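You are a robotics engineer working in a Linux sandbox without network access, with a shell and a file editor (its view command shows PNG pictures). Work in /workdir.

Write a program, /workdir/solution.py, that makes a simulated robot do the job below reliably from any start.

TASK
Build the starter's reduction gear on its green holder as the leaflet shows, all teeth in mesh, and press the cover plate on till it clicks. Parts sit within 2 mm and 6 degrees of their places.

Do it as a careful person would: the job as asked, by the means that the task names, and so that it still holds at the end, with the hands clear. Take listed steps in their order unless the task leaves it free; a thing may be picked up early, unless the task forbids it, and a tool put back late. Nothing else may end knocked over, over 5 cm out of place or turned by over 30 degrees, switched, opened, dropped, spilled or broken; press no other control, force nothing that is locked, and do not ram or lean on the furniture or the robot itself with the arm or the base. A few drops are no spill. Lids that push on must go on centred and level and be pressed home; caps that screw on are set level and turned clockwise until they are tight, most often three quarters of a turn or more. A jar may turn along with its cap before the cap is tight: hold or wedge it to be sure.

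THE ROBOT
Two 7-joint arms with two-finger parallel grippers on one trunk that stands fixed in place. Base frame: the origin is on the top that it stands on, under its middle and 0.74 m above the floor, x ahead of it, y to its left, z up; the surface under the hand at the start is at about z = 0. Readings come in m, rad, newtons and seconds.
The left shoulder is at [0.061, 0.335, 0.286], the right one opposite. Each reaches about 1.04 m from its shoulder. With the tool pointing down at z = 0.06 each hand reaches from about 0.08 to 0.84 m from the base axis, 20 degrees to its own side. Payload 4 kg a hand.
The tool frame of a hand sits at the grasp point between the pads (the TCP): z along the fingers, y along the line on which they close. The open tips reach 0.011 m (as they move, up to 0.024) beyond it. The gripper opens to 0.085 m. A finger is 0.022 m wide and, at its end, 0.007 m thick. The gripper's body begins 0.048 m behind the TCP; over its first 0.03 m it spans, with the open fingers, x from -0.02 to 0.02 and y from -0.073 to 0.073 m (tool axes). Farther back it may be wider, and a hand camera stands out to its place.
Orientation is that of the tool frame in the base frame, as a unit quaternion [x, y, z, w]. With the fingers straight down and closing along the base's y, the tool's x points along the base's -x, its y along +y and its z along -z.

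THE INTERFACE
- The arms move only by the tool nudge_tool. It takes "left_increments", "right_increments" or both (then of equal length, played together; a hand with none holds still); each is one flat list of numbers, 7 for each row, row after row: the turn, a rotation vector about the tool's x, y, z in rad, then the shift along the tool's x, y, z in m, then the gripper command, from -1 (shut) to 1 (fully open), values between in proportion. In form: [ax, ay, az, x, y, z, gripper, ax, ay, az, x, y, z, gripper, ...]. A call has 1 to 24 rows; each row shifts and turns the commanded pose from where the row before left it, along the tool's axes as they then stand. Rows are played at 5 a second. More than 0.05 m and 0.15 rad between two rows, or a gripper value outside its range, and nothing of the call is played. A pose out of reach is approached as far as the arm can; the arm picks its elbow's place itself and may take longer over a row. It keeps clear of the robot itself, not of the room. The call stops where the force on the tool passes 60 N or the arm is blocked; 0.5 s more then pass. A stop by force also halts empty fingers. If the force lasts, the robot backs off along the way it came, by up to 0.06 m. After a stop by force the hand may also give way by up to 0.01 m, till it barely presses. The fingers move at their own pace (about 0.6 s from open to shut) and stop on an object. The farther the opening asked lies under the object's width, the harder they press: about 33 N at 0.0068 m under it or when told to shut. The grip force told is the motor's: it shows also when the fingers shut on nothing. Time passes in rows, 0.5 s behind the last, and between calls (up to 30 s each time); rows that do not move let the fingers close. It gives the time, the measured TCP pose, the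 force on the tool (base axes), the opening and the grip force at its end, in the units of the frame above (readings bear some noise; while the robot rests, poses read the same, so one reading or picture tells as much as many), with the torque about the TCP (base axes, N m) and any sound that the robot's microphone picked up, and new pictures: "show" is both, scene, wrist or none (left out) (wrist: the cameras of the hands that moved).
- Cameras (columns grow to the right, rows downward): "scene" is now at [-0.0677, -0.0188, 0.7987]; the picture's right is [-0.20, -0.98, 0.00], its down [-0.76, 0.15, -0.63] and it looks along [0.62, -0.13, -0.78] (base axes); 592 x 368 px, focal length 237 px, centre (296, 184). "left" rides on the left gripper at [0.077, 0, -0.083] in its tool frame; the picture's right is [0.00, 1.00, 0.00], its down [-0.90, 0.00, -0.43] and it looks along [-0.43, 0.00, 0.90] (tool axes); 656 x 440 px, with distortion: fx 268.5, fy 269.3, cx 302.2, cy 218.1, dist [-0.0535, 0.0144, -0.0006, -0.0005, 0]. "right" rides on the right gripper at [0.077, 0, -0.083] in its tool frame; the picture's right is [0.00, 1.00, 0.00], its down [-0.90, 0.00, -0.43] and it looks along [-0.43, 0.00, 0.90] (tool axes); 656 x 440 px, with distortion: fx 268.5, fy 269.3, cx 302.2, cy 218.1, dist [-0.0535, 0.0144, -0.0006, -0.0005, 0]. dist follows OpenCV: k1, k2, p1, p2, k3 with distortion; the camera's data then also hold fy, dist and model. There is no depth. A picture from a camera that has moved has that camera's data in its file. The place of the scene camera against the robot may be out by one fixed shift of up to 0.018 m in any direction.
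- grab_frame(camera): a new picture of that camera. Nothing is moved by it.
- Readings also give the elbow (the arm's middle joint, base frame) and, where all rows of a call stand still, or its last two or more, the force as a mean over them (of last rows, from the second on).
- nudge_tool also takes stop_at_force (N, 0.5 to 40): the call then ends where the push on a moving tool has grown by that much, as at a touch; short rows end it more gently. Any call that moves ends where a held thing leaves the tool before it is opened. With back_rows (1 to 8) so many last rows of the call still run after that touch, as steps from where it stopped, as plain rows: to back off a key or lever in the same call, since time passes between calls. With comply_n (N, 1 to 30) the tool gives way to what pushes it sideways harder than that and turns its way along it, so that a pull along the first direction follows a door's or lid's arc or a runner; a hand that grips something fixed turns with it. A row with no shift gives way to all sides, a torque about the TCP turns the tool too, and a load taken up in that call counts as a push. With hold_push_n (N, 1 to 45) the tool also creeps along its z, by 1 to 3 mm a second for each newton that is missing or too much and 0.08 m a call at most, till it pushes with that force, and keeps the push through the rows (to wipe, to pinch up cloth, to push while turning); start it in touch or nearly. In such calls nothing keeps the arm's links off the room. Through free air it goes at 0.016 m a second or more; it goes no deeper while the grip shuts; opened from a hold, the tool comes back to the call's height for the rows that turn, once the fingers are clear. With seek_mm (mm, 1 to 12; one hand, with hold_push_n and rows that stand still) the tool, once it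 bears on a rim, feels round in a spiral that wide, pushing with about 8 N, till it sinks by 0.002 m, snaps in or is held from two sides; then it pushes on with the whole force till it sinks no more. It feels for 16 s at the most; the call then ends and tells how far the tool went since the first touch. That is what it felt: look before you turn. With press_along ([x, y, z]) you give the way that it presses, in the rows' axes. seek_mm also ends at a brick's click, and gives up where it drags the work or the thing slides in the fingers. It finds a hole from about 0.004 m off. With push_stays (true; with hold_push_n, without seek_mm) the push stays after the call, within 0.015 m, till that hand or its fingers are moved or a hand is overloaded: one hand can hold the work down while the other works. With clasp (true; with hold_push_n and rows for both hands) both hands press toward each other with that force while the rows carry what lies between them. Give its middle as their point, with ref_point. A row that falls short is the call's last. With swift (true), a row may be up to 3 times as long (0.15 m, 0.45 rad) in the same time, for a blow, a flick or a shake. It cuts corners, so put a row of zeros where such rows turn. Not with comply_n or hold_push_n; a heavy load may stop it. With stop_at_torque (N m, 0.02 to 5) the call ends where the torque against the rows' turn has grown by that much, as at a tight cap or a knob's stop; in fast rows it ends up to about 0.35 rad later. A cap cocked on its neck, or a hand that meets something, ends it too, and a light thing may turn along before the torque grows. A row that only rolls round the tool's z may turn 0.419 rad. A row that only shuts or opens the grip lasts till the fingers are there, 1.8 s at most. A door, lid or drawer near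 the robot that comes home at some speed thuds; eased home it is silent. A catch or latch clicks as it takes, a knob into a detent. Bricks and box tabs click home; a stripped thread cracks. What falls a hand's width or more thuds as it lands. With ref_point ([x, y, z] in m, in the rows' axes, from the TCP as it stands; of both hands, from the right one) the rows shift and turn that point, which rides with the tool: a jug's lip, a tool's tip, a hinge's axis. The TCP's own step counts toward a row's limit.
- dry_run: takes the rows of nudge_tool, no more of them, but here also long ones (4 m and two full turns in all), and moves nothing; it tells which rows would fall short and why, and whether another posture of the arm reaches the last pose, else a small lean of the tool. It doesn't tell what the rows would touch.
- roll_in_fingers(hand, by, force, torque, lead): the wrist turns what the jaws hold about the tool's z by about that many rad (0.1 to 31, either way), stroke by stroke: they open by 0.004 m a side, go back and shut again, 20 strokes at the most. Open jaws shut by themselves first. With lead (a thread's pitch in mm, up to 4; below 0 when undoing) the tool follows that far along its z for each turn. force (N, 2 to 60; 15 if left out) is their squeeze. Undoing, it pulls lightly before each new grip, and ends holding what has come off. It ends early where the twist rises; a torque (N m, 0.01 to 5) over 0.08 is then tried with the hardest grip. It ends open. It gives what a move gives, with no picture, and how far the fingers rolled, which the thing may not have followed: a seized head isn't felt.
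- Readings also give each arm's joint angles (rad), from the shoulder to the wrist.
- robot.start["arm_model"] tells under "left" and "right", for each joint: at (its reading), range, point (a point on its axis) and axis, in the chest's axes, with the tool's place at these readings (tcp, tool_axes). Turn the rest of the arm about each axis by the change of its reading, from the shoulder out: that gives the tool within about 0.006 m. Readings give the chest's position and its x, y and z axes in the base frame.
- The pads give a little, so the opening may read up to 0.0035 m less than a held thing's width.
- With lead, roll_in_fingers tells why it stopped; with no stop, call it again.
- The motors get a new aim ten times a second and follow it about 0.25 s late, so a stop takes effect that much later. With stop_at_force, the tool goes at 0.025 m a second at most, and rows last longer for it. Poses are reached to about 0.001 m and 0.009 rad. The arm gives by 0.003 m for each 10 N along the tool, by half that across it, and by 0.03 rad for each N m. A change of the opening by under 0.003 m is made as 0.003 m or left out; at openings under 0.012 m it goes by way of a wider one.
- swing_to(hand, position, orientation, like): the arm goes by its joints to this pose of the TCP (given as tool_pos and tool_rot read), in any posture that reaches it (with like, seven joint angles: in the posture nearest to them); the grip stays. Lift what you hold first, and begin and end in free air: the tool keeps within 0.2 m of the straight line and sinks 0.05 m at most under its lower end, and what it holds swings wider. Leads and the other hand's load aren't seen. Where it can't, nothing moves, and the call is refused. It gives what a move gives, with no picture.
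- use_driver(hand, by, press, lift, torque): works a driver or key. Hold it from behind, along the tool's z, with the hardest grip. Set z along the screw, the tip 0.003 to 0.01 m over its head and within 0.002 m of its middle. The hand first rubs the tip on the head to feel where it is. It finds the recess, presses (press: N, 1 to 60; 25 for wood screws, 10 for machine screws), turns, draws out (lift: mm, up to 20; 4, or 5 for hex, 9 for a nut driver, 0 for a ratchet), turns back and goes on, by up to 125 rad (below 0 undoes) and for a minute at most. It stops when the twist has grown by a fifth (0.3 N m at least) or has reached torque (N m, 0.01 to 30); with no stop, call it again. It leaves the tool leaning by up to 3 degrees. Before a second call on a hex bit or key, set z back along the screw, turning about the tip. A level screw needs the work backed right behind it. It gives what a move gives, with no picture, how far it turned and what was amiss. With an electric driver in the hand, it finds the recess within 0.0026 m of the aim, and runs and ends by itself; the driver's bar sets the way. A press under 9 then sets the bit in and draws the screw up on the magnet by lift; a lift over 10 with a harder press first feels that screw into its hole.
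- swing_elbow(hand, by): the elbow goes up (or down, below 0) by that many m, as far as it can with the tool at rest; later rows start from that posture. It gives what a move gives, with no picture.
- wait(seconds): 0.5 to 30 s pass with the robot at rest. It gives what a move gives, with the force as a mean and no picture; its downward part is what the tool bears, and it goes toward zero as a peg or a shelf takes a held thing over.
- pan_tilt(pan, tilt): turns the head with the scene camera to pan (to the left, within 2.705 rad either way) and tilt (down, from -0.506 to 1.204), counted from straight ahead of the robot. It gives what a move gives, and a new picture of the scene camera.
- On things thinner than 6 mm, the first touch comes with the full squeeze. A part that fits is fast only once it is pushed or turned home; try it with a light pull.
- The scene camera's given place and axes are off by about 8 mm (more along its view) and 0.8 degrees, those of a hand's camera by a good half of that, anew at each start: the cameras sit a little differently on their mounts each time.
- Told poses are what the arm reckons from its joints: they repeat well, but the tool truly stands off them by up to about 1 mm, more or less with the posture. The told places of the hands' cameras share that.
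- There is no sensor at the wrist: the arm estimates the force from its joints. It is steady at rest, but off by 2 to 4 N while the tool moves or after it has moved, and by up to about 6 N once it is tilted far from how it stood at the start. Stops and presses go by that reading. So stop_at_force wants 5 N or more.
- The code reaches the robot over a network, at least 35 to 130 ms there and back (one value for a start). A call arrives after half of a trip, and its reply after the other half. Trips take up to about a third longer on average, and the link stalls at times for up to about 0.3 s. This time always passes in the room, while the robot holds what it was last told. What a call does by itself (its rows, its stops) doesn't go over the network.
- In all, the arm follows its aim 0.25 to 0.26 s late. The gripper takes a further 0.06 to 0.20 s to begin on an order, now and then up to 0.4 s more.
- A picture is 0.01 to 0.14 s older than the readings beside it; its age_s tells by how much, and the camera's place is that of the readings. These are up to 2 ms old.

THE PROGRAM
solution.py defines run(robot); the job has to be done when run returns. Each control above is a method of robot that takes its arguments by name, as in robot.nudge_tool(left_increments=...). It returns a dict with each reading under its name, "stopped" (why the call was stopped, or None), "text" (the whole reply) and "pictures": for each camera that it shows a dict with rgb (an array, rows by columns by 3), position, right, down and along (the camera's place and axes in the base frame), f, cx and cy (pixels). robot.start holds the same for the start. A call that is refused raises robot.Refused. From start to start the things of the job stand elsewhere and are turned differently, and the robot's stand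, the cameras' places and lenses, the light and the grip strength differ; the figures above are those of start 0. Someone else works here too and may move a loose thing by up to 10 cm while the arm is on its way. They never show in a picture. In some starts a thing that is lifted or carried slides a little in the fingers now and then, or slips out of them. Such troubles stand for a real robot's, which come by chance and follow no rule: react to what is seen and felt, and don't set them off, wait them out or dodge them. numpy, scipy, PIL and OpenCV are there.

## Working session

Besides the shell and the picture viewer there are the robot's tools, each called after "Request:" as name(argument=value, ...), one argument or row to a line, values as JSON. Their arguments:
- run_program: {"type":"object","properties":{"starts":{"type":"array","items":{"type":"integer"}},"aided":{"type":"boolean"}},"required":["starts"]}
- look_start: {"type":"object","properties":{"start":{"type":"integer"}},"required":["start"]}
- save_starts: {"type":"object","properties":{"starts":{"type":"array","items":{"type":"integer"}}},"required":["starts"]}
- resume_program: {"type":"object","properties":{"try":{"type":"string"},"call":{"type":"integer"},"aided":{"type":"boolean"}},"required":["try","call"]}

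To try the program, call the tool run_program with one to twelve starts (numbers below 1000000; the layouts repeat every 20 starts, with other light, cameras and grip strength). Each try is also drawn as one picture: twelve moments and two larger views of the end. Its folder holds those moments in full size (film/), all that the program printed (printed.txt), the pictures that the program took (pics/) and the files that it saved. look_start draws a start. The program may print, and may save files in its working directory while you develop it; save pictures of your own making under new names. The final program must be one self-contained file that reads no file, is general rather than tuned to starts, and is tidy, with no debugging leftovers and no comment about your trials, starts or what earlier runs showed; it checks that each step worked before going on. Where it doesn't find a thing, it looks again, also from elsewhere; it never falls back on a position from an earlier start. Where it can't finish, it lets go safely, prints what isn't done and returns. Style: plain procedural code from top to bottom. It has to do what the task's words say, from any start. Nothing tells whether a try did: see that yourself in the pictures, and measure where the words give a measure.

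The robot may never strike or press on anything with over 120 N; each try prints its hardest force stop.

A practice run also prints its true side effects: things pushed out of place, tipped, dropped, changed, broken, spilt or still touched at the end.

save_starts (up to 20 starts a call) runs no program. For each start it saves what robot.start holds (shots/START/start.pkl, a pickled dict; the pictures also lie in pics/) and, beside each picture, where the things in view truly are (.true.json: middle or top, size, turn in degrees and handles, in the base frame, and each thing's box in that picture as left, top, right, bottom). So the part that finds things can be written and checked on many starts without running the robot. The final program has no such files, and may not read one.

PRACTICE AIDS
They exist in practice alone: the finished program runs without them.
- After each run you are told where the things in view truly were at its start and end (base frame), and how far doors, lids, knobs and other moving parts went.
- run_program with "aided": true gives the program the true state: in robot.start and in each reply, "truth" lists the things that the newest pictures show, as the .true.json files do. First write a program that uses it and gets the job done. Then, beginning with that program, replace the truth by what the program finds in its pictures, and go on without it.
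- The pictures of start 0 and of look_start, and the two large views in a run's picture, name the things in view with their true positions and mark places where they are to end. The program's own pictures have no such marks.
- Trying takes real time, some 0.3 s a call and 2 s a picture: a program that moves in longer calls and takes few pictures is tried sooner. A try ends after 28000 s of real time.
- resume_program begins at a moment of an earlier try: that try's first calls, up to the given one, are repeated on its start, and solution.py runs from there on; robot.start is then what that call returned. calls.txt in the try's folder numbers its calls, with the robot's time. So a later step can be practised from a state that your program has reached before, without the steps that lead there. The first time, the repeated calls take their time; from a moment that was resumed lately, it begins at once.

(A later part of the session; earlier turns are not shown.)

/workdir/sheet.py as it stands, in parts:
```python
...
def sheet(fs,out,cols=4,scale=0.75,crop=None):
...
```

```bash
cd /workdir; ls; cat dv.py
```

```text
ba.py
base0.py
cal0.pkl
cal1_0.02.pkl
cal1_1e-06.pkl
dv.py
m1.py
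m2.py
m3.py
m4.py
m5.py
m6.py
m7.py
mod.py
pics
runs
sheet.py
shots
solution.py
start0
tab.py
import numpy as np, cv2, json, glob, pickle, math
from scipy.spatial.transform import Rotation as Rot
from scipy.optimize import least_squares
from PIL import Image
def load(f):
    d=json.load(open(f[:-4]+'.json'))
    d={k:(np.array(v) if isinstance(v,list) else v) for k,v in d.items()}
    d['rgb']=np.array(Image.open(f).convert('RGB')); d['name']=f
    return d
def campose(v,cal=None):
    R=np.stack([v['right'],v['down'],v['along']],1); U,_,Vt=np.linalg.svd(R); R=U@Vt
    p=v['position']
    if cal is not None:
        p=p+R@cal[:3]; R=R@Rot.from_rotvec(cal[3:6]).as_matrix()
    if 'fix' in v:
        p=p+R@v['fix'][:3]; R=R@Rot.from_rotvec(v['fix'][3:]).as_matrix()
    return p,R
def distort(v,q):
    x,y=q[...,0]/q[...,2],q[...,1]/q[...,2]
    k1,k2,p1,p2,k3=v.get('dist',np.zeros(5))
    r2=x*x+y*y; s=1+r2*(k1+r2*(k2+r2*k3))
    return np.stack([v['cx']+v['f']*(x*s+2*p1*x*y+p2*(r2+2*x*x)), v['cy']+v.get('fy',v['f'])*(y*s+p1*(r2+2*y*y)+2*p2*x*y)],-1)
def proj(v,P,cal=None):
    p,R=campose(v,cal); return distort(v,(np.asarray(P)-p)@R)
def norm(v,uv):
    K=np.array([[v['f'],0,v['cx']],[0,v.get('fy',v['f']),v['cy']],[0,0,1]])
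    n=cv2.undistortPointsIter(np.asarray(uv,float).reshape(-1,1,2),K,v.get('dist',np.zeros(5)),None,None,(3,30,1e-9)).reshape(-1,2)
    return np.c_[n,np.ones(len(n))]
def ray(v,uv,cal=None):
    p,R=campose(v,cal); return p,norm(v,uv)@R.T
def onplane(v,uv,z,cal=None):
    p,d=ray(v,uv,cal); return p+d*((z-p[2])/d[:,2])[:,None]
def ortho(v,c,z,half,res,cal=None,yaw=0):
    n=int(2*half/res); a=(np.arange(n)-(n-1)/2)*res
    X,Y=np.meshgrid(a,-a)
    P=np.stack([c[0]+X*math.cos(yaw)-Y*math.sin(yaw),c[1]+X*math.sin(yaw)+Y*math.cos(yaw),np.full_like(X,z)],-1)
    uv=proj(v,P,cal).astype(np.float32)
    return cv2.remap(v['rgb'],uv[...,0],uv[...,1],cv2.INTER_CUBIC)
def grid(im,half,res,step=0.01):
    im=im.copy(); n=im.shape[0]
    for k in range(-int(half/step),int(half/step)+1):
        u=int(round((n-1)/2+k*step/res))
        if 0<=u<n:
            col=(255,0,0) if k==0 else (0,255,255)
            im[::4,u]=col; im[u,::4]=col
    return im
def save(ims,name,cols=3):
    h,w=ims[0].shape[:2]; S=np.zeros((h*((len(ims)+cols-1)//cols),w*cols,3),np.uint8)
    for i,im in enumerate(ims): S[(i//cols)*h:(i//cols+1)*h,(i%cols)*w:(i%cols+1)*w]=im
    Image.fromarray(S).save(name)
def circle(r,z,n=48,c=(0,0),a0=0,a1=2*math.pi):
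    a=a0+(np.arange(n)+0.5)/n*(a1-a0)
    return np.c_[c[0]+r*np.cos(a),c[1]+r*np.sin(a),np.full(n,z),-np.sin(a),np.cos(a),np.zeros(n)]
def line(a,b,n=8):
    a,b=np.array(a,float),np.array(b,float); s=((np.arange(n)+0.5)/n)[:,None]
    return np.c_[a+s*(b-a),np.tile((b-a)/np.linalg.norm(b-a),(n,1))]
def put(E,x,y,yaw,z=0):
    R=Rot.from_euler('z',yaw).as_matrix()
    return np.c_[E[:,:3]@R.T+[x,y,z],E[:,3:]@R.T]
def seek(v,uv,nrm,reach):
    if 'img' not in v: v['img']=cv2.GaussianBlur(np.sqrt(v['rgb'].astype(np.float32)+8)*16,(0,0),0.6)
    s=np.arange(-reach-0.5,reach+0.51,0.25); tan=np.c_[-nrm[:,1],nrm[:,0]]
    pr=0
    for t in (-0.8,0,0.8):
        q=(uv[:,None]+t*tan[:,None]+s[None,:,None]*nrm[:,None]).astype(np.float32)
        pr=pr+cv2.remap(v['img'],q[...,0],q[...,1],cv2.INTER_CUBIC,borderMode=cv2.BORDER_REPLICATE)/3
    g=np.linalg.norm(pr[:,4:]-pr[:,:-4],axis=2); s=s[2:-2]
    pk=(g[:,1:-1]>=g[:,2:])&(g[:,1:-1]>g[:,:-2])
    k=np.argmax(pk*g[:,1:-1]*np.exp(-0.5*(s[1:-1]/(0.7*reach))**2),1)+1; i=np.arange(len(k))
    a,b,c=g[i,k-1],g[i,k],g[i,k+1]
    off=s[k]+0.25*np.clip(0.5*(a-c)/np.minimum(a-2*b+c,-1e-6),-1,1)
    H,W=v['rgb'].shape[:2]
    ok=pk[i,k-1]&(uv[:,0]>3)&(uv[:,0]<W-4)&(uv[:,1]>3)&(uv[:,1]<H-4)
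    return off,ok*np.clip(b/12,0,1)
def fit(V,f,x,reaches=(4,3,2,1.5,1.5),prior=None,verbose=False):
    x=np.array(x,float); x0=x.copy()
    for reach in reaches:
        obs=[]
        for v,(E,cal) in zip(V,f(x)):
            uv=proj(v,E[:,:3],cal); t=proj(v,E[:,:3]+1e-4*E[:,3:6],cal)-uv; t/=np.linalg.norm(t,axis=1)[:,None]
            n=np.c_[t[:,1],-t[:,0]]; off,w=seek(v,uv,n,reach); obs.append((uv+off[:,None]*n,n,w))
        def res(x):
            r=[w*np.sum((proj(v,E[:,:3],cal)-q)*n,1) for v,(E,cal),(q,n,w) in zip(V,f(x),obs)]
            if prior is not None: r.append((x-x0)/prior*0.3)
            return np.concatenate(r)
        s=least_squares(res,x,loss='cauchy',f_scale=0.25*reach,x_scale=0.001,max_nfev=8); x=s.x
    r=res(x); w=np.concatenate([o[2] for o in obs]); r=r[:len(w)]
    if verbose: print('rms',np.sqrt(np.mean(r[w>0.5]**2)),'med',np.median(abs(r[w>0.5])),'good',np.mean(w>0.5))
    return x
def overlay(v,E,cal=None,zoom=4,size=None,col=(255,0,0)):
    uv=proj(v,E[:,:3],cal); c=(uv.max(0)+uv.min(0))/2
    half=size/zoom/2 if size else (uv.max(0)-uv.min(0)).max()/2+8
    n=size or 480; z=n/(2*half)
    M=np.array([[z,0,(half-c[0])*z],[0,z,(half-c[1])*z]])
    im=cv2.warpAffine(v['rgb'],M,(n,n),flags=cv2.INTER_CUBIC)
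    for q in (uv+half-c)*z: cv2.circle(im,(int(q[0]*16),int(q[1]*16)),16,col,-1,cv2.LINE_AA,4)
    return im
def L(n,run='007'): return load(glob.glob(f'runs/{run}*/pics/{n:03d}_*.png')[0])
CAMP=np.array([0.077,0,-0.083])
def toolview(v):
    "the same picture with the nominal camera expressed in the tool frame"
    w=dict(v); a=0.4446
    w['position']=CAMP; w['right']=np.array([0,1.,0]); w['along']=np.array([-math.sin(a),0,math.cos(a)]); w['down']=np.cross(w['along'],w['right'])
    return w
def bright(im,g=0.55): return (255*(im/255.)**g).astype(np.uint8)
```

```bash
cd /workdir; cat mod.py; cat m6.py; cat base0.py; cat tab.py
```

```text
from dv import *
np.set_printoptions(suppress=True,precision=2,linewidth=170)
def holder(d):
    x0,x1,w,zb,zt,rb,ro,rc,px,pz,pr=d
    return np.vstack([line((x0,-w,zb),(x1,-w,zb),16),line((x1,-w,zb),(x1,w,zb),16),line((x1,w,zb),(x0,w,zb),16),line((x0,w,zb),(x0,-w,zb),16),circle(rb,zt-(rc-rb)),circle(ro,zt),circle(pr,pz,12,(px,0))])
H0=[-0.050,0.0746,0.060,0.006,0.062,0.0163,0.030,0.018,0.054,0.085,0.0017]
def case(d):
    zt,ro,ri,p0,p1,pw,h1,hw,sw,rb,zb,rh,ze,eh,er,eo=d
    E=[]
    for k in range(3):
        a=math.pi+k*2*math.pi/3
        P=np.vstack([circle(ro,zt,16,a0=0.33,a1=2.094-0.33),circle(ri,zt,16,a0=0.16,a1=2.094-0.16),
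          line((p1,-pw*.8,zt),(p1,pw*.8,zt),5),line((h1,-hw*.75,zt),(h1,hw*.75,zt),6)]+
          [q for s in (-1,1) for q in (line((p0+.001,s*pw,zt),(p1-.001,s*pw,zt),3),line((0.042,s*hw,zt),(h1-.002,s*hw,zt),3),line((p0,s*0.0045,zt),(p0,s*0.0075,zt),2),line((0.036,s*sw,zt),(0.0385,s*sw,zt),2))])
        E.append(put(P,0,0,a))
    return np.vstack(E+[circle(rb,zb,24),circle(rh,zb,16),circle(er,ze,12,(eh,0)),circle(eo,ze,8,(eh,0),-1.2,1.2)])
K0=np.array([43.42,42.13,35.55,38.7,47.5,8.4,51.2,12.15,3.5,13.97,21.17,6.09,21.4,54.24,3.68,10.52])/1000
def fingers(d):
    w,y0,y1,y2,z1,z0,z2=d
    return np.vstack([q for s in (-1,1) for q in (line((-w,s*y0,-0.021),(-w,s*y0,0.007),10),line((-0.008,s*y0,z1),(0.008,s*y0,z1),8),line((w,s*y1,-0.024),(w,s*y1,0.008),10),line((w,s*y2,-0.024),(w,s*y2,0.008),10),line((w,s*(y1+0.001),z0),(w,s*(y2-0.001),z0),5),line((w,s*(y1+0.001),z2),(w,s*(y2-0.001),z2),5))])
F0=[0.011,0.0425,0.0438,0.0495,0.011,-0.0265,0.0095]
from mod import *
import dv
cal=pickle.load(open('cal0.pkl','rb'))
R4=lambda n:L(n,'004')
VH={'right':[L(n) for n in (2,4,5,6,8,9,13,10,12,24)]+[R4(n) for n in (50,54)],'left':[L(n) for n in (45,46,48,49,50,52,53,28)]+[load('shots/0/pics/000_left.png')]}
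VK={'right':[L(n) for n in (15,16,17,19,5,13,20,21)]+[R4(n) for n in (58,61)],'left':[L(n) for n in (32,49,50)]}
VF={'right':[toolview(R4(n)) for n in (19,23,42,46)],'left':[toolview(L(n)) for n in (45,46,41,43)]}
V=[];tag=[]
for h in VH:
    for k,W in zip('HKF',(VH,VK,VF)):
        V+=W[h]; tag+=[(h,k)]*len(W[h])
old=dv.proj
def proj2(v,P,cal=None):
    p,R=campose(v,cal); q=(np.asarray(P)-p)@R
    q=q*[1+cal[6],1+cal[6],1]
    return distort(v,q)+cal[7:9]*268
dv.proj=proj2
def f(x):
    c={'right':x[0:9],'left':x[9:18]}
    E={'F':fingers(x[53:60])}
    for h,o in (('right',np.zeros(3)),('left',x[60:63])):
        E[h,'H']=put(holder(x[24:35]),x[18]+o[0],x[19]+o[1],x[20],o[2]+x[35]); E[h,'K']=put(case(x[37:53]),x[21]+o[0],x[22]+o[1],x[23],o[2]+x[35]); E[h,'F']=E['F']
    return [(E[t],c[t[0]]) for t in tag]
for lens in (1e-6,0.02):
    x=np.r_[cal['right'],0,0,0,cal['left'],0,0,0,0.357,-0.039,0,0.32217,0.11307,-0.6144,H0,0,0,K0,F0,0,0,0]
    pr=np.r_[[0.01]*6,[lens]*3,[0.01]*6,[lens]*3,[0.01]*6,[0.002]*7,1e-6,[0.002]*3,0.002,1,1e-6,[0.002]*15,[0.002]*7,[0.002]*3]
    x[37]=0.044
    x=fit(V,f,x,prior=pr,verbose=True,reaches=(4,3,2,2,1.5,1.5))
    print('R',x[:9]*1000,'\nL',x[9:18]*1000,'\npose',x[18:24]*1000,x[35]*1000,'\nH',x[24:35]*1000,'\nK',x[37:53]*1000,'\nF',x[53:60]*1000,'\nleft off',x[60:]*1000)
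    pickle.dump({'right':x[:9],'left':x[9:18]},open(f'cal1_{lens}.pkl','wb'))
import numpy as np, cv2, math, pickle
from scipy.spatial.transform import Rotation as Rot
S = {}
C = {}
CAM=np.array([0.077,0,-0.083])
def note(r):
    S['r'] = r
    return r
def pose(h):
    r = S['r']
    return np.array(r[h+'_tool_pos']), Rot.from_quat(r[h+'_tool_rot']).as_matrix()
def begin(robot):
    note(robot.start)
    for h in ('left','right'): C[h]=pose(h)
def down(yaw=0.0, pitch=0.0):
    return (Rot.from_euler('z', yaw) * Rot.from_euler('y', pitch) * Rot.from_quat([0,1,0,0])).as_matrix()
def rows_to(p0, R0, p1, R1, g, step=0.045, turn=0.14):
    rv = Rot.from_matrix(R0.T @ R1).as_rotvec()
    n = max(1, int(math.ceil(max(np.linalg.norm(p1-p0)/step, np.linalg.norm(rv)/turn))))
    rows = []; R = R0
    for i in range(n):
        rows.append(list(rv/n) + list(R.T @ (p1-p0)/n) + [g])
        R = R @ Rot.from_rotvec(rv/n).as_matrix()
    return rows
def play(robot, h, rows, **kw):
    for i in range(0, len(rows), 24):
        k = dict(kw)
        if i+24 < len(rows): k.pop('show', None)
        r = note(robot.nudge_tool(**{h+'_increments': [float(x) for row in rows[i:i+24] for x in row]}, **k))
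        if r['stopped']: break
    return r
def path(robot, h, way, g=1.0, step=0.045, **kw):
    p0, R0 = C[h]
    rows=[]
    for p,R in way:
        p=np.array(p,float)
        rows+=rows_to(p0,R0,p,R,g,step); p0,R0=p,R
    r = play(robot, h, rows, **kw)
    p1, R1 = pose(h)
    e=Rot.from_matrix(R.T@R1).as_rotvec()
    C[h]=(p,R) if np.abs(p1-p).max()<0.0015 and np.abs(e).max()<0.015 and not r['stopped'] else (p1,R1)
    print('move', h, np.round(p,4), 'err', np.round((p1-p)*1000,1), np.round(e,3), r['stopped'], r['time'], r[h+'_ft_force'], r[h+'_width'])
    return r
def move(robot,h,p,R,g=1.0,**kw): return path(robot,h,[(p,R)],g,**kw)
def look(robot,h,t,d,yaw=0,pitch=0,ang=0.15,g=1.0,safe=0.14):
    R=down(yaw,pitch)
    v=R@np.array([-math.sin(ang),0,math.cos(ang)])
    p=np.array(t)-v*d-R@CAM
    p0,R0=C[h]
    return path(robot,h,[([p0[0],p0[1],max(p0[2],safe)],R0),([p[0],p[1],max(p[2],safe)],R),(p,R),(p,R)],g,show='wrist')
import json,collections
for s in range(20):
    th={}
    for c in ['scene','left','right']:
        for t in json.load(open(f'shots/{s}/pics/000_{c}.true.json'))['things']:
            th[(t['name'],tuple(t['centre']))]=t
    print('---',s)
    for k in sorted(th):
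        t=th[k]; print('  ',t['name'],t['centre'],t['size'],t['yaw'],t['tilt'],{a:b for a,b in t.items() if a not in('name','centre','size','yaw','tilt','box','foot_top_z')})
```

View /workdir/start0/pics/000_scene.png

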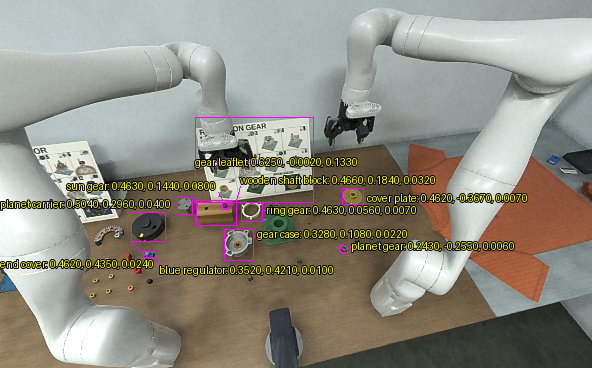

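```bash
cd /workdir; python tab.py | head -60; ls runs runs/007_start0/pics | head -100 | tr '\n' ' '; cat shots/0/pics/000_scene.true.json | head -c 1500
```

```text
--- 0
   blue regulator [0.352, 0.421, 0.01] [0.033, 0.014, 0.02] -102.0 0 {}
   cover plate [0.462, -0.367, 0.007] [0.084, 0.084, 0.013] -30.0 0 {}
   end cover [0.462, 0.435, 0.024] [0.104, 0.104, 0.047] -100.0 0 {}
   gear case [0.328, 0.108, 0.022] [0.098, 0.116, 0.044] -125.0 0 {}
   gear damper [0.26, -0.311, 0.007] [0.008, 0.016, 0.014] 170.0 0 {}
   gear leaflet [0.625, -0.002, 0.133] [0.42, 0.193, 0.265] -91.0 0 {}
   planet bush [0.322, -0.183, 0.006] [0.011, 0.011, 0.012] -165.0 0 {}
   planet bush [0.37, -0.158, 0.006] [0.011, 0.011, 0.012] -1.0 0 {}
   planet carrier [0.504, 0.296, 0.04] [0.052, 0.052, 0.08] 7.0 0 {}
   planet gear [0.243, -0.255, 0.006] [0.025, 0.024, 0.012] -161.0 0 {}
   planet gear [0.406, -0.19, 0.006] [0.025, 0.024, 0.012] 170.0 0 {}
   planet gear [0.467, -0.048, 0.006] [0.025, 0.024, 0.012] 75.0 0 {}
   ring gear [0.463, 0.056, 0.007] [0.082, 0.081, 0.014] -96.0 0 {}
   sun gear [0.463, 0.144, 0.08] [0.017, 0.017, 0.042] -95.0 0 {}
   wooden shaft block [0.466, 0.184, 0.032] [0.129, 0.059, 0.063] -95.0 0 {}
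--- 1
   cover plate [0.409, -0.369, 0.007] [0.084, 0.084, 0.013] 88.0 0 {}
   end cover [0.462, 0.435, 0.024] [0.104, 0.104, 0.047] -100.0 0 {}
   gear case [0.18, 0.183, 0.022] [0.098, 0.116, 0.044] 150.0 0 {}
   gear damper [0.339, 0.166, 0.007] [0.008, 0.016, 0.014] 83.0 0 {}
   gear damper [0.477, -0.059, 0.007] [0.008, 0.016, 0.014] -94.0 0 {}
   gear leaflet [0.619, -0.023, 0.133] [0.42, 0.193, 0.265] -94.0 0 {}
   planet bush [0.289, -0.289, 0.006] [0.011, 0.011, 0.012] 58.0 0 {}
   planet bush [0.309, 0.092, 0.006] [0.011, 0.011, 0.012] 163.0 0 {}
   planet bush [0.455, -0.231, 0.006] [0.011, 0.011, 0.012] 30.0 0 {}
   planet carrier [0.212, -0.004, 0.04] [0.052, 0.052, 0.08] 59.0 0 {}
   planet gear [0.227, -0.251, 0.006] [0.025, 0.024, 0.012] 38.0 0 {}
   planet gear [0.311, -0.202, 0.006] [0.025, 0.024, 0.012] -24.0 0 {}
   planet gear [0.356, -0.137, 0.006] [0.025, 0.024, 0.012] 19.0 0 {}
   ring gear [0.321, 0.269, 0.007] [0.082, 0.081, 0.014] -98.0 0 {}
   sun gear [0.462, 0.161, 0.08] [0.017, 0.017, 0.042] -91.0 0 {}
   wooden shaft block [0.462, 0.2, 0.032] [0.129, 0.059, 0.063] -91.0 0 {}
--- 2
   cover plate [0.41, -0.168, 0.007] [0.084, 0.084, 0.013] -71.0 0 {}
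   end cover [0.412, 0.485, 0.024] [0.104, 0.104, 0.047] -100.0 0 {}
   gear case [0.2, 0.2, 0.022] [0.098, 0.116, 0.044] 123.0 0 {}
   gear damper [0.275, 0.103, 0.007] [0.008, 0.016, 0.014] -57.0 0 {}
   gear leaflet [0.581, 0.001, 0.133] [0.42, 0.193, 0.265] -89.0 0 {}
   planet bush [0.204, -0.233, 0.006] [0.011, 0.011, 0.012] -29.0 0 {}
   planet bush [0.21, 0.013, 0.006] [0.011, 0.011, 0.012] 5.0 0 {}
   planet carrier [0.432, 0.046, 0.04] [0.052, 0.052, 0.08] -109.0 0 {}
   planet gear [0.054, -0.067, 0.006] [0.025, 0.024, 0.012] 136.0 0 {}
   planet gear [0.094, -0.184, 0.006] [0.025, 0.024, 0.012] 122.0 0 {}
   planet gear [0.309, -0.2, 0.006] [0.025, 0.024, 0.012] 85.0 0 {}
   ring gear [0.305, 0.353, 0.007] [0.082, 0.081, 0.014] -180.0 0 {}
   sun gear [0.418, 0.166, 0.08] [0.017, 0.017, 0.042] -55.0 0 {}
   wooden shaft block [0.395, 0.198, 0.032] [0.129, 0.059, 0.063] -55.0 0 {}
--- 3
   blue regulator [0.352, 0.47, 0.01] [0.033, 0.014, 0.02] -102.0 0 {}
   cover plate [0.397, -0.195, 0.007] [0.084, 0.084, 0.013] 132.0 0 {}
   end cover [0.462, 0.485, 0.024] [0.104, 0.104, 0.047] -100.0 0 {}
   gear case [0.263, 0.201, 0.022] [0.098, 0.116, 0.044] -47.0 0 {}
   gear damper [0.185, -0.299, 0.007] [0.008, 0.016, 0.014] -122.0 0 {}
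   gear damper [0.266, -0.167, 0.007] [0.008, 0.016, 0.014] 96.0 0 {}
   planet bush [0.17, 0.016, 0.006] [0.011, 0.011, 0.012] -134.0 0 {}
   planet bush [0.432, 0.096, 0.006] [0.011, 0.011, 0.012] 92.0 0 {}
   planet bush [0.474, -0.09, 0.006] [0.011, 0.011, 0.012] -41.0 0 {}
   planet carrier [0.485, 0.06, 0.04] [0.052, 0.052, 0.08] 80.0 0 {}
   planet gear [0.26, 0.021, 0.006] [0.025, 0.024, 0.012] -136.0 0 {}
runs: 002_start1 003_start0 004_start0 005_start0 006_start0 007_start0 008_start0  runs/007_start0/pics: 000_left.json 000_left.png 000_right.json 000_right.png 000_scene.json 000_scene.png 002_right.json 002_right.png 004_right.json 004_right.png 005_right.json 005_right.png 006_right.json 006_right.png 008_right.json 008_right.png 009_right.json 009_right.png 010_right.json 010_right.png 012_right.json 012_right.png 013_right.json 013_right.png 015_right.json 015_right.png 016_right.json 016_right.png 017_right.json 017_right.png 019_right.json 019_right.png 020_right.json 020_right.png 021_right.json 021_right.png 023_right.json 023_right.png 024_right.json 024_right.png 026_right.json 026_right.png 028_left.json 028_left.png 030_left.json 030_left.png 031_left.json 031_left.png 032_left.json 032_left.png 034_left.json 034_left.png 035_left.json 035_left.png 037_left.json 037_left.png 038_left.json 038_left.png 040_left.json 040_left.png 041_left.json 041_left.png 043_left.json 043_left.png 045_left.json 045_left.png 046_left.json 046_left.png 048_left.json 048_left.png 049_left.json 049_left.png 050_left.json 050_left.png 052_left.json 052_left.png 053_left.json 053_left.png {"time_s": 0.0, "things": [{"name": "gear case", "centre": [0.328, 0.108, 0.022], "size": [0.098, 0.116, 0.044], "yaw": -125.0, "tilt": 0, "foot_top_z": [0.0, 0.044], "box": [224, 229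, 253, 260]}, {"name": "planet carrier", "centre": [0.504, 0.296, 0.04], "size": [0.052, 0.052, 0.08], "yaw": 7.0, "tilt": 0, "foot_top_z": [0.0, 0.08], "box": [177, 197, 192, 214]}, {"name": "ring gear", "centre": [0.463, 0.056, 0.007], "size": [0.082, 0.081, 0.014], "yaw": -96.0, "tilt": 0, "foot_top_z": [0.0, 0.014], "box": [241, 202, 262, 221]}, {"name": "sun gear", "centre": [0.463, 0.144, 0.08], "size": [0.017, 0.017, 0.042], "yaw": -95.0, "tilt": 0, "foot_top_z": [0.059, 0.101], "box": [222, 200, 228, 209]}, {"name": "planet bush", "centre": [0.37, -0.158, 0.006], "size": [0.011, 0.011, 0.012], "yaw": -1.0, "tilt": 0, "foot_top_z": [0.0, 0.012]}, {"name": "planet gear", "centre": [0.467, -0.048, 0.006], "size": [0.025, 0.024, 0.012], "yaw": 75.0, "tilt": 0, "foot_top_z": [0.0, 0.012]}, {"name": "planet bush", "centre": [0.322, -0.183, 0.006], "size": [0.011, 0.011, 0.012], "yaw": -165.0, "tilt": 0, "foot_top_z": [0.0, 0.012]}, {"name": "planet gear", "centre": [0.243, -0.255, 0.006], "size": [0.025, 0.024, 0.012], "yaw": -161.0, "tilt": 0, "foot_top_z": [0.0, 0.012], "box": [340, 245, 347, 252]}, {"name": "gear damper", "centre": [0.26, -0.311, 0.007], "size": [0.008, 0.016, 0.014], "yaw": 170.0, "tilt": 0, "foot_top_z": [0.0, 0.014]}, {"name": "planet gear", "centre": [0.406, -0.19, 0.006Traceback (most recent call last):
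  File "/workdir/tab.py", line 9, in <module>
    t=th[k]; print('  ',t['name'],t['centre'],t['size'],t['yaw'],t['tilt'],{a:b for a,b in t.items() if a not in('name','centre','size','yaw','tilt','box','foot_top_z')})
             ~~~~~^^^^^^^^^^^^^^^^^^^^^^^^^^^^^^^^^^^^^^^^^^^^^^^^^^^^^^^^^^^^^^^^^^^^^^^^^^^^^^^^^^^^^^^^^^^^^^^^^^^^^^^^^^^^^^^^^^^^^^^^^^^^^^^^^^^^^^^^^^^^^^^^^^^^^^^^
BrokenPipeError: [Errno 32] Broken pipe
```

```bash
cd /workdir; cat sheet.py; python - <<'E'
from sheet import sheet
import glob
fs=[glob.glob(f'runs/007_start0/pics/{n:03d}_*.png')[0] for n in (2,15,23,26,30,35)]
sheet(fs,'pics/s.png',2,0.85)
E
```

```text
import sys,glob
from PIL import Image, ImageDraw
def sheet(fs,out,cols=4,scale=0.75,crop=None):
    ims=[Image.open(f).convert('RGB') for f in fs]
    if crop: ims=[i.crop(crop) for i in ims]
    w,h=int(ims[0].width*scale),int(ims[0].height*scale)
    S=Image.new('RGB',(w*cols,h*((len(fs)+cols-1)//cols)))
    for i,(im,f) in enumerate(zip(ims,fs)):
        im=im.resize((w,h),Image.LANCZOS); ImageDraw.Draw(im).text((2,2),f.split('/')[-1][:-4],fill=(255,255,0))
        S.paste(im,((i%cols)*w,(i//cols)*h))
    S.save(out)
if __name__=='__main__':
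    sheet(sorted(glob.glob(sys.argv[1]))[int(sys.argv[3]):int(sys.argv[4])],sys.argv[2],int(sys.argv[5]),float(sys.argv[6]))
```

View /workdir/pics/s.png

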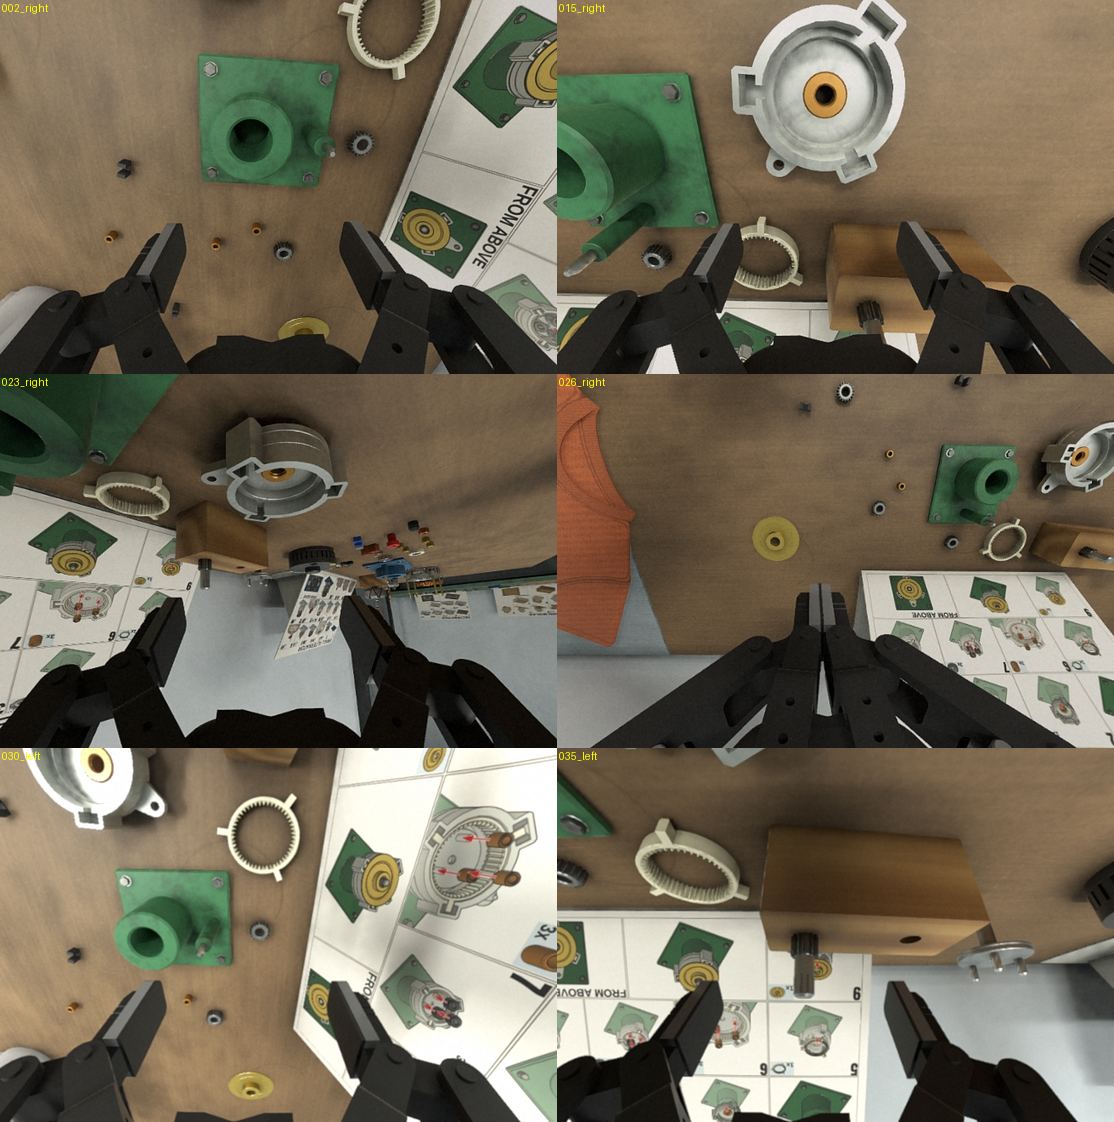

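```bash
cd /workdir; for r in 003 004 005 006; do echo == $r; wc -l runs/${r}_start0/printed.txt; done; sed -n 1,45p runs/004_start0/printed.txt | cut -c1-200; ls runs/004_start0
```

```text
== 003
33 runs/003_start0/printed.txt
== 004
60 runs/004_start0/printed.txt
== 005
55 runs/005_start0/printed.txt
== 006
53 runs/006_start0/printed.txt
move left [0.35 0.35 0.35] err [ 0.3 -0.1  0. ] [ 0.004 -0.004  0.   ] None 3.6
move right [ 0.5 -0.1  0.3] err [ 0.3 -0.1  0. ] [0.004 0.002 0.   ] None 6.0
move right [0.6798 0.05   0.268 ] err [-0.9  1.   0.8] [ 0.002 -0.002 -0.001] None 7.8
move right [ 0.6798 -0.04    0.268 ] err [-0.3  0.  -0.7] [-0.008 -0.    -0.003] None 8.9
move right [ 0.6798 -0.15    0.268 ] err [-0.  -1.   0.3] [ 0.002 -0.002 -0.001] None 10.2
move right [ 0.6312 -0.15    0.1964] err [ 0.8 -0.1 -0. ] [ 0.002 -0.     0.004] None 11.9
move right [ 0.6312 -0.04    0.1964] err [-0.2  0.6 -0.6] [0.004 0.002 0.003] None 13.2
move right [0.6312 0.05   0.1964] err [-0.5  0.4  0.4] [ 0.004  0.004 -0.002] None 14.1
move right [0.6312 0.14   0.1964] err [-1.7  0.1 -0. ] [-0.009 -0.003 -0.   ] None 15.2
move right [ 0.5898 -0.03    0.1355] err [ 1.2 -0.7  1.1] [-0.003 -0.006 -0.001] None 16.9
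move right [ 0.5898 -0.14    0.1355] err [-0.5  2.3  0.2] [0.    0.004 0.   ] None 18.8
move right [ 0.45 -0.15  0.25] err [-1.  -1.2 -0.1] [0.002 0.004 0.   ] None 22.1
move right [ 0.449  -0.1512  0.2499] err [ 0.1 -0.1  0. ] [0. 0. 0.] None 23.6
move right [ 0.3203 -0.311   0.13  ] err [ 0.4  0.6 -0.4] [0.004 0.002 0.   ] None 25.6
move right [ 0.3203 -0.311   0.0277] err [ 0.3  0.  -0.1] [-0.004 -0.006  0.   ] None 27.0
LOOK [0.26, -0.311, 0] 0 0
move right [ 0.3206 -0.311   0.13  ] err [0.3 0.2 0.2] [ 0.    -0.002 -0.   ] None 28.2
move right [ 0.2818 -0.2548  0.13  ] err [-0.  -0.6 -0.4] [-0.003  0.005 -0.003] None 30.5
move right [ 0.2818 -0.2548  0.0277] err [ 0.9  0.5 -0.2] [-0.001 -0.003  0.009] None 31.7
LOOK [0.26, -0.311, 0] 1.2 0
move right [ 0.2827 -0.2543  0.13  ] err [-0.6 -0.1 -0.2] [ 0.007 -0.003 -0.   ] None 32.8
move right [ 0.2608 -0.311   0.13  ] err [0.3 0.4 0.8] [ 0.002  0.004 -0.004] None 35.2
move right [ 0.2608 -0.311   0.0284] err [ 0.9 -0.2 63.9] [0.    0.006 0.   ] None 36.8
LOOK [0.26, -0.311, 0] 0 0
move right [ 0.2617 -0.3112  0.13  ] err [-0.1  0.5  0.2] [ 0.    -0.004  0.   ] None 37.6
move right [ 0.2601 -0.3102  0.13  ] err [ 0.  -0.2  0.7] [-0.003 -0.003 -0.003] None 40.4
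move right [ 0.2601 -0.3102  0.0284] err [ 0.6  0.2 66.7] [ 0.     0.    -0.003] None 42.0
LOOK [0.26, -0.311, 0] 1.5 0
move right [ 0.2607 -0.31    0.13  ] err [ 0.3 -0.1 -0.1] [ 0.001 -0.004  0.001] None 42.8
move right [ 0.32  -0.255  0.13 ] err [ 0.2 -0.5 -0.8] [0.008 0.004 0.006] None 45.5
move right [ 0.32  -0.255  0.032] err [-0.5  0.5  0.2] [-0.002  0.008 -0.004] None 46.7
LOOK [0.243, -0.255, 0] 0 0
move right [ 0.3195 -0.2545  0.13  ] err [-1.   0.4  0.6] [-0.004 -0.008 -0.   ] None 47.8
move right [ 0.399 -0.183  0.13 ] err [ 0.4 -0.4 -1.1] [ 0.008  0.006 -0.002] None 49.0
move right [ 0.399 -0.183  0.032] err [1.9 0.2 0.5] [-0.004 -0.004 -0.002] None 50.9
LOOK [0.322, -0.183, 0] 0 0
move right [ 0.4009 -0.1828  0.13  ] err [-1.7  0.1  0.1] [-0.     0.    -0.002] None 52.8
move right [ 0.539 -0.367  0.13 ] err [-1.2  0.4  0.1] [-0.004 -0.002  0.006] None 55.3
move right [ 0.539 -0.367  0.042] err [-0.2 -1.7 -0.6] [0.004 0.002 0.   ] None 57.0
LOOK [0.462, -0.367, 0] 0 0
move right [ 0.5388 -0.3687  0.13  ] err [ 0.1 -0.1  0.3] [0. 0. 0.] None 58.7
move right [ 0.4671 -0.367   0.13  ] err [ 1.4  0.2 -0.6] [-0.004  0.002  0.   ] None 60.4
move right [ 0.4671 -0.367   0.0486] err [-0.5 -0.6  1.2] [-0.002 -0.002  0.   ] None 62.0
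LOOK [0.462, -0.367, 0] 0 0
move right [ 0.4666 -0.3676  0.13  ] err [ 0.   0.9 -0.5] [0.    0.002 0.   ] None 63.9
calls.txt
film
film.png
pics
printed.txt
solution.py
```

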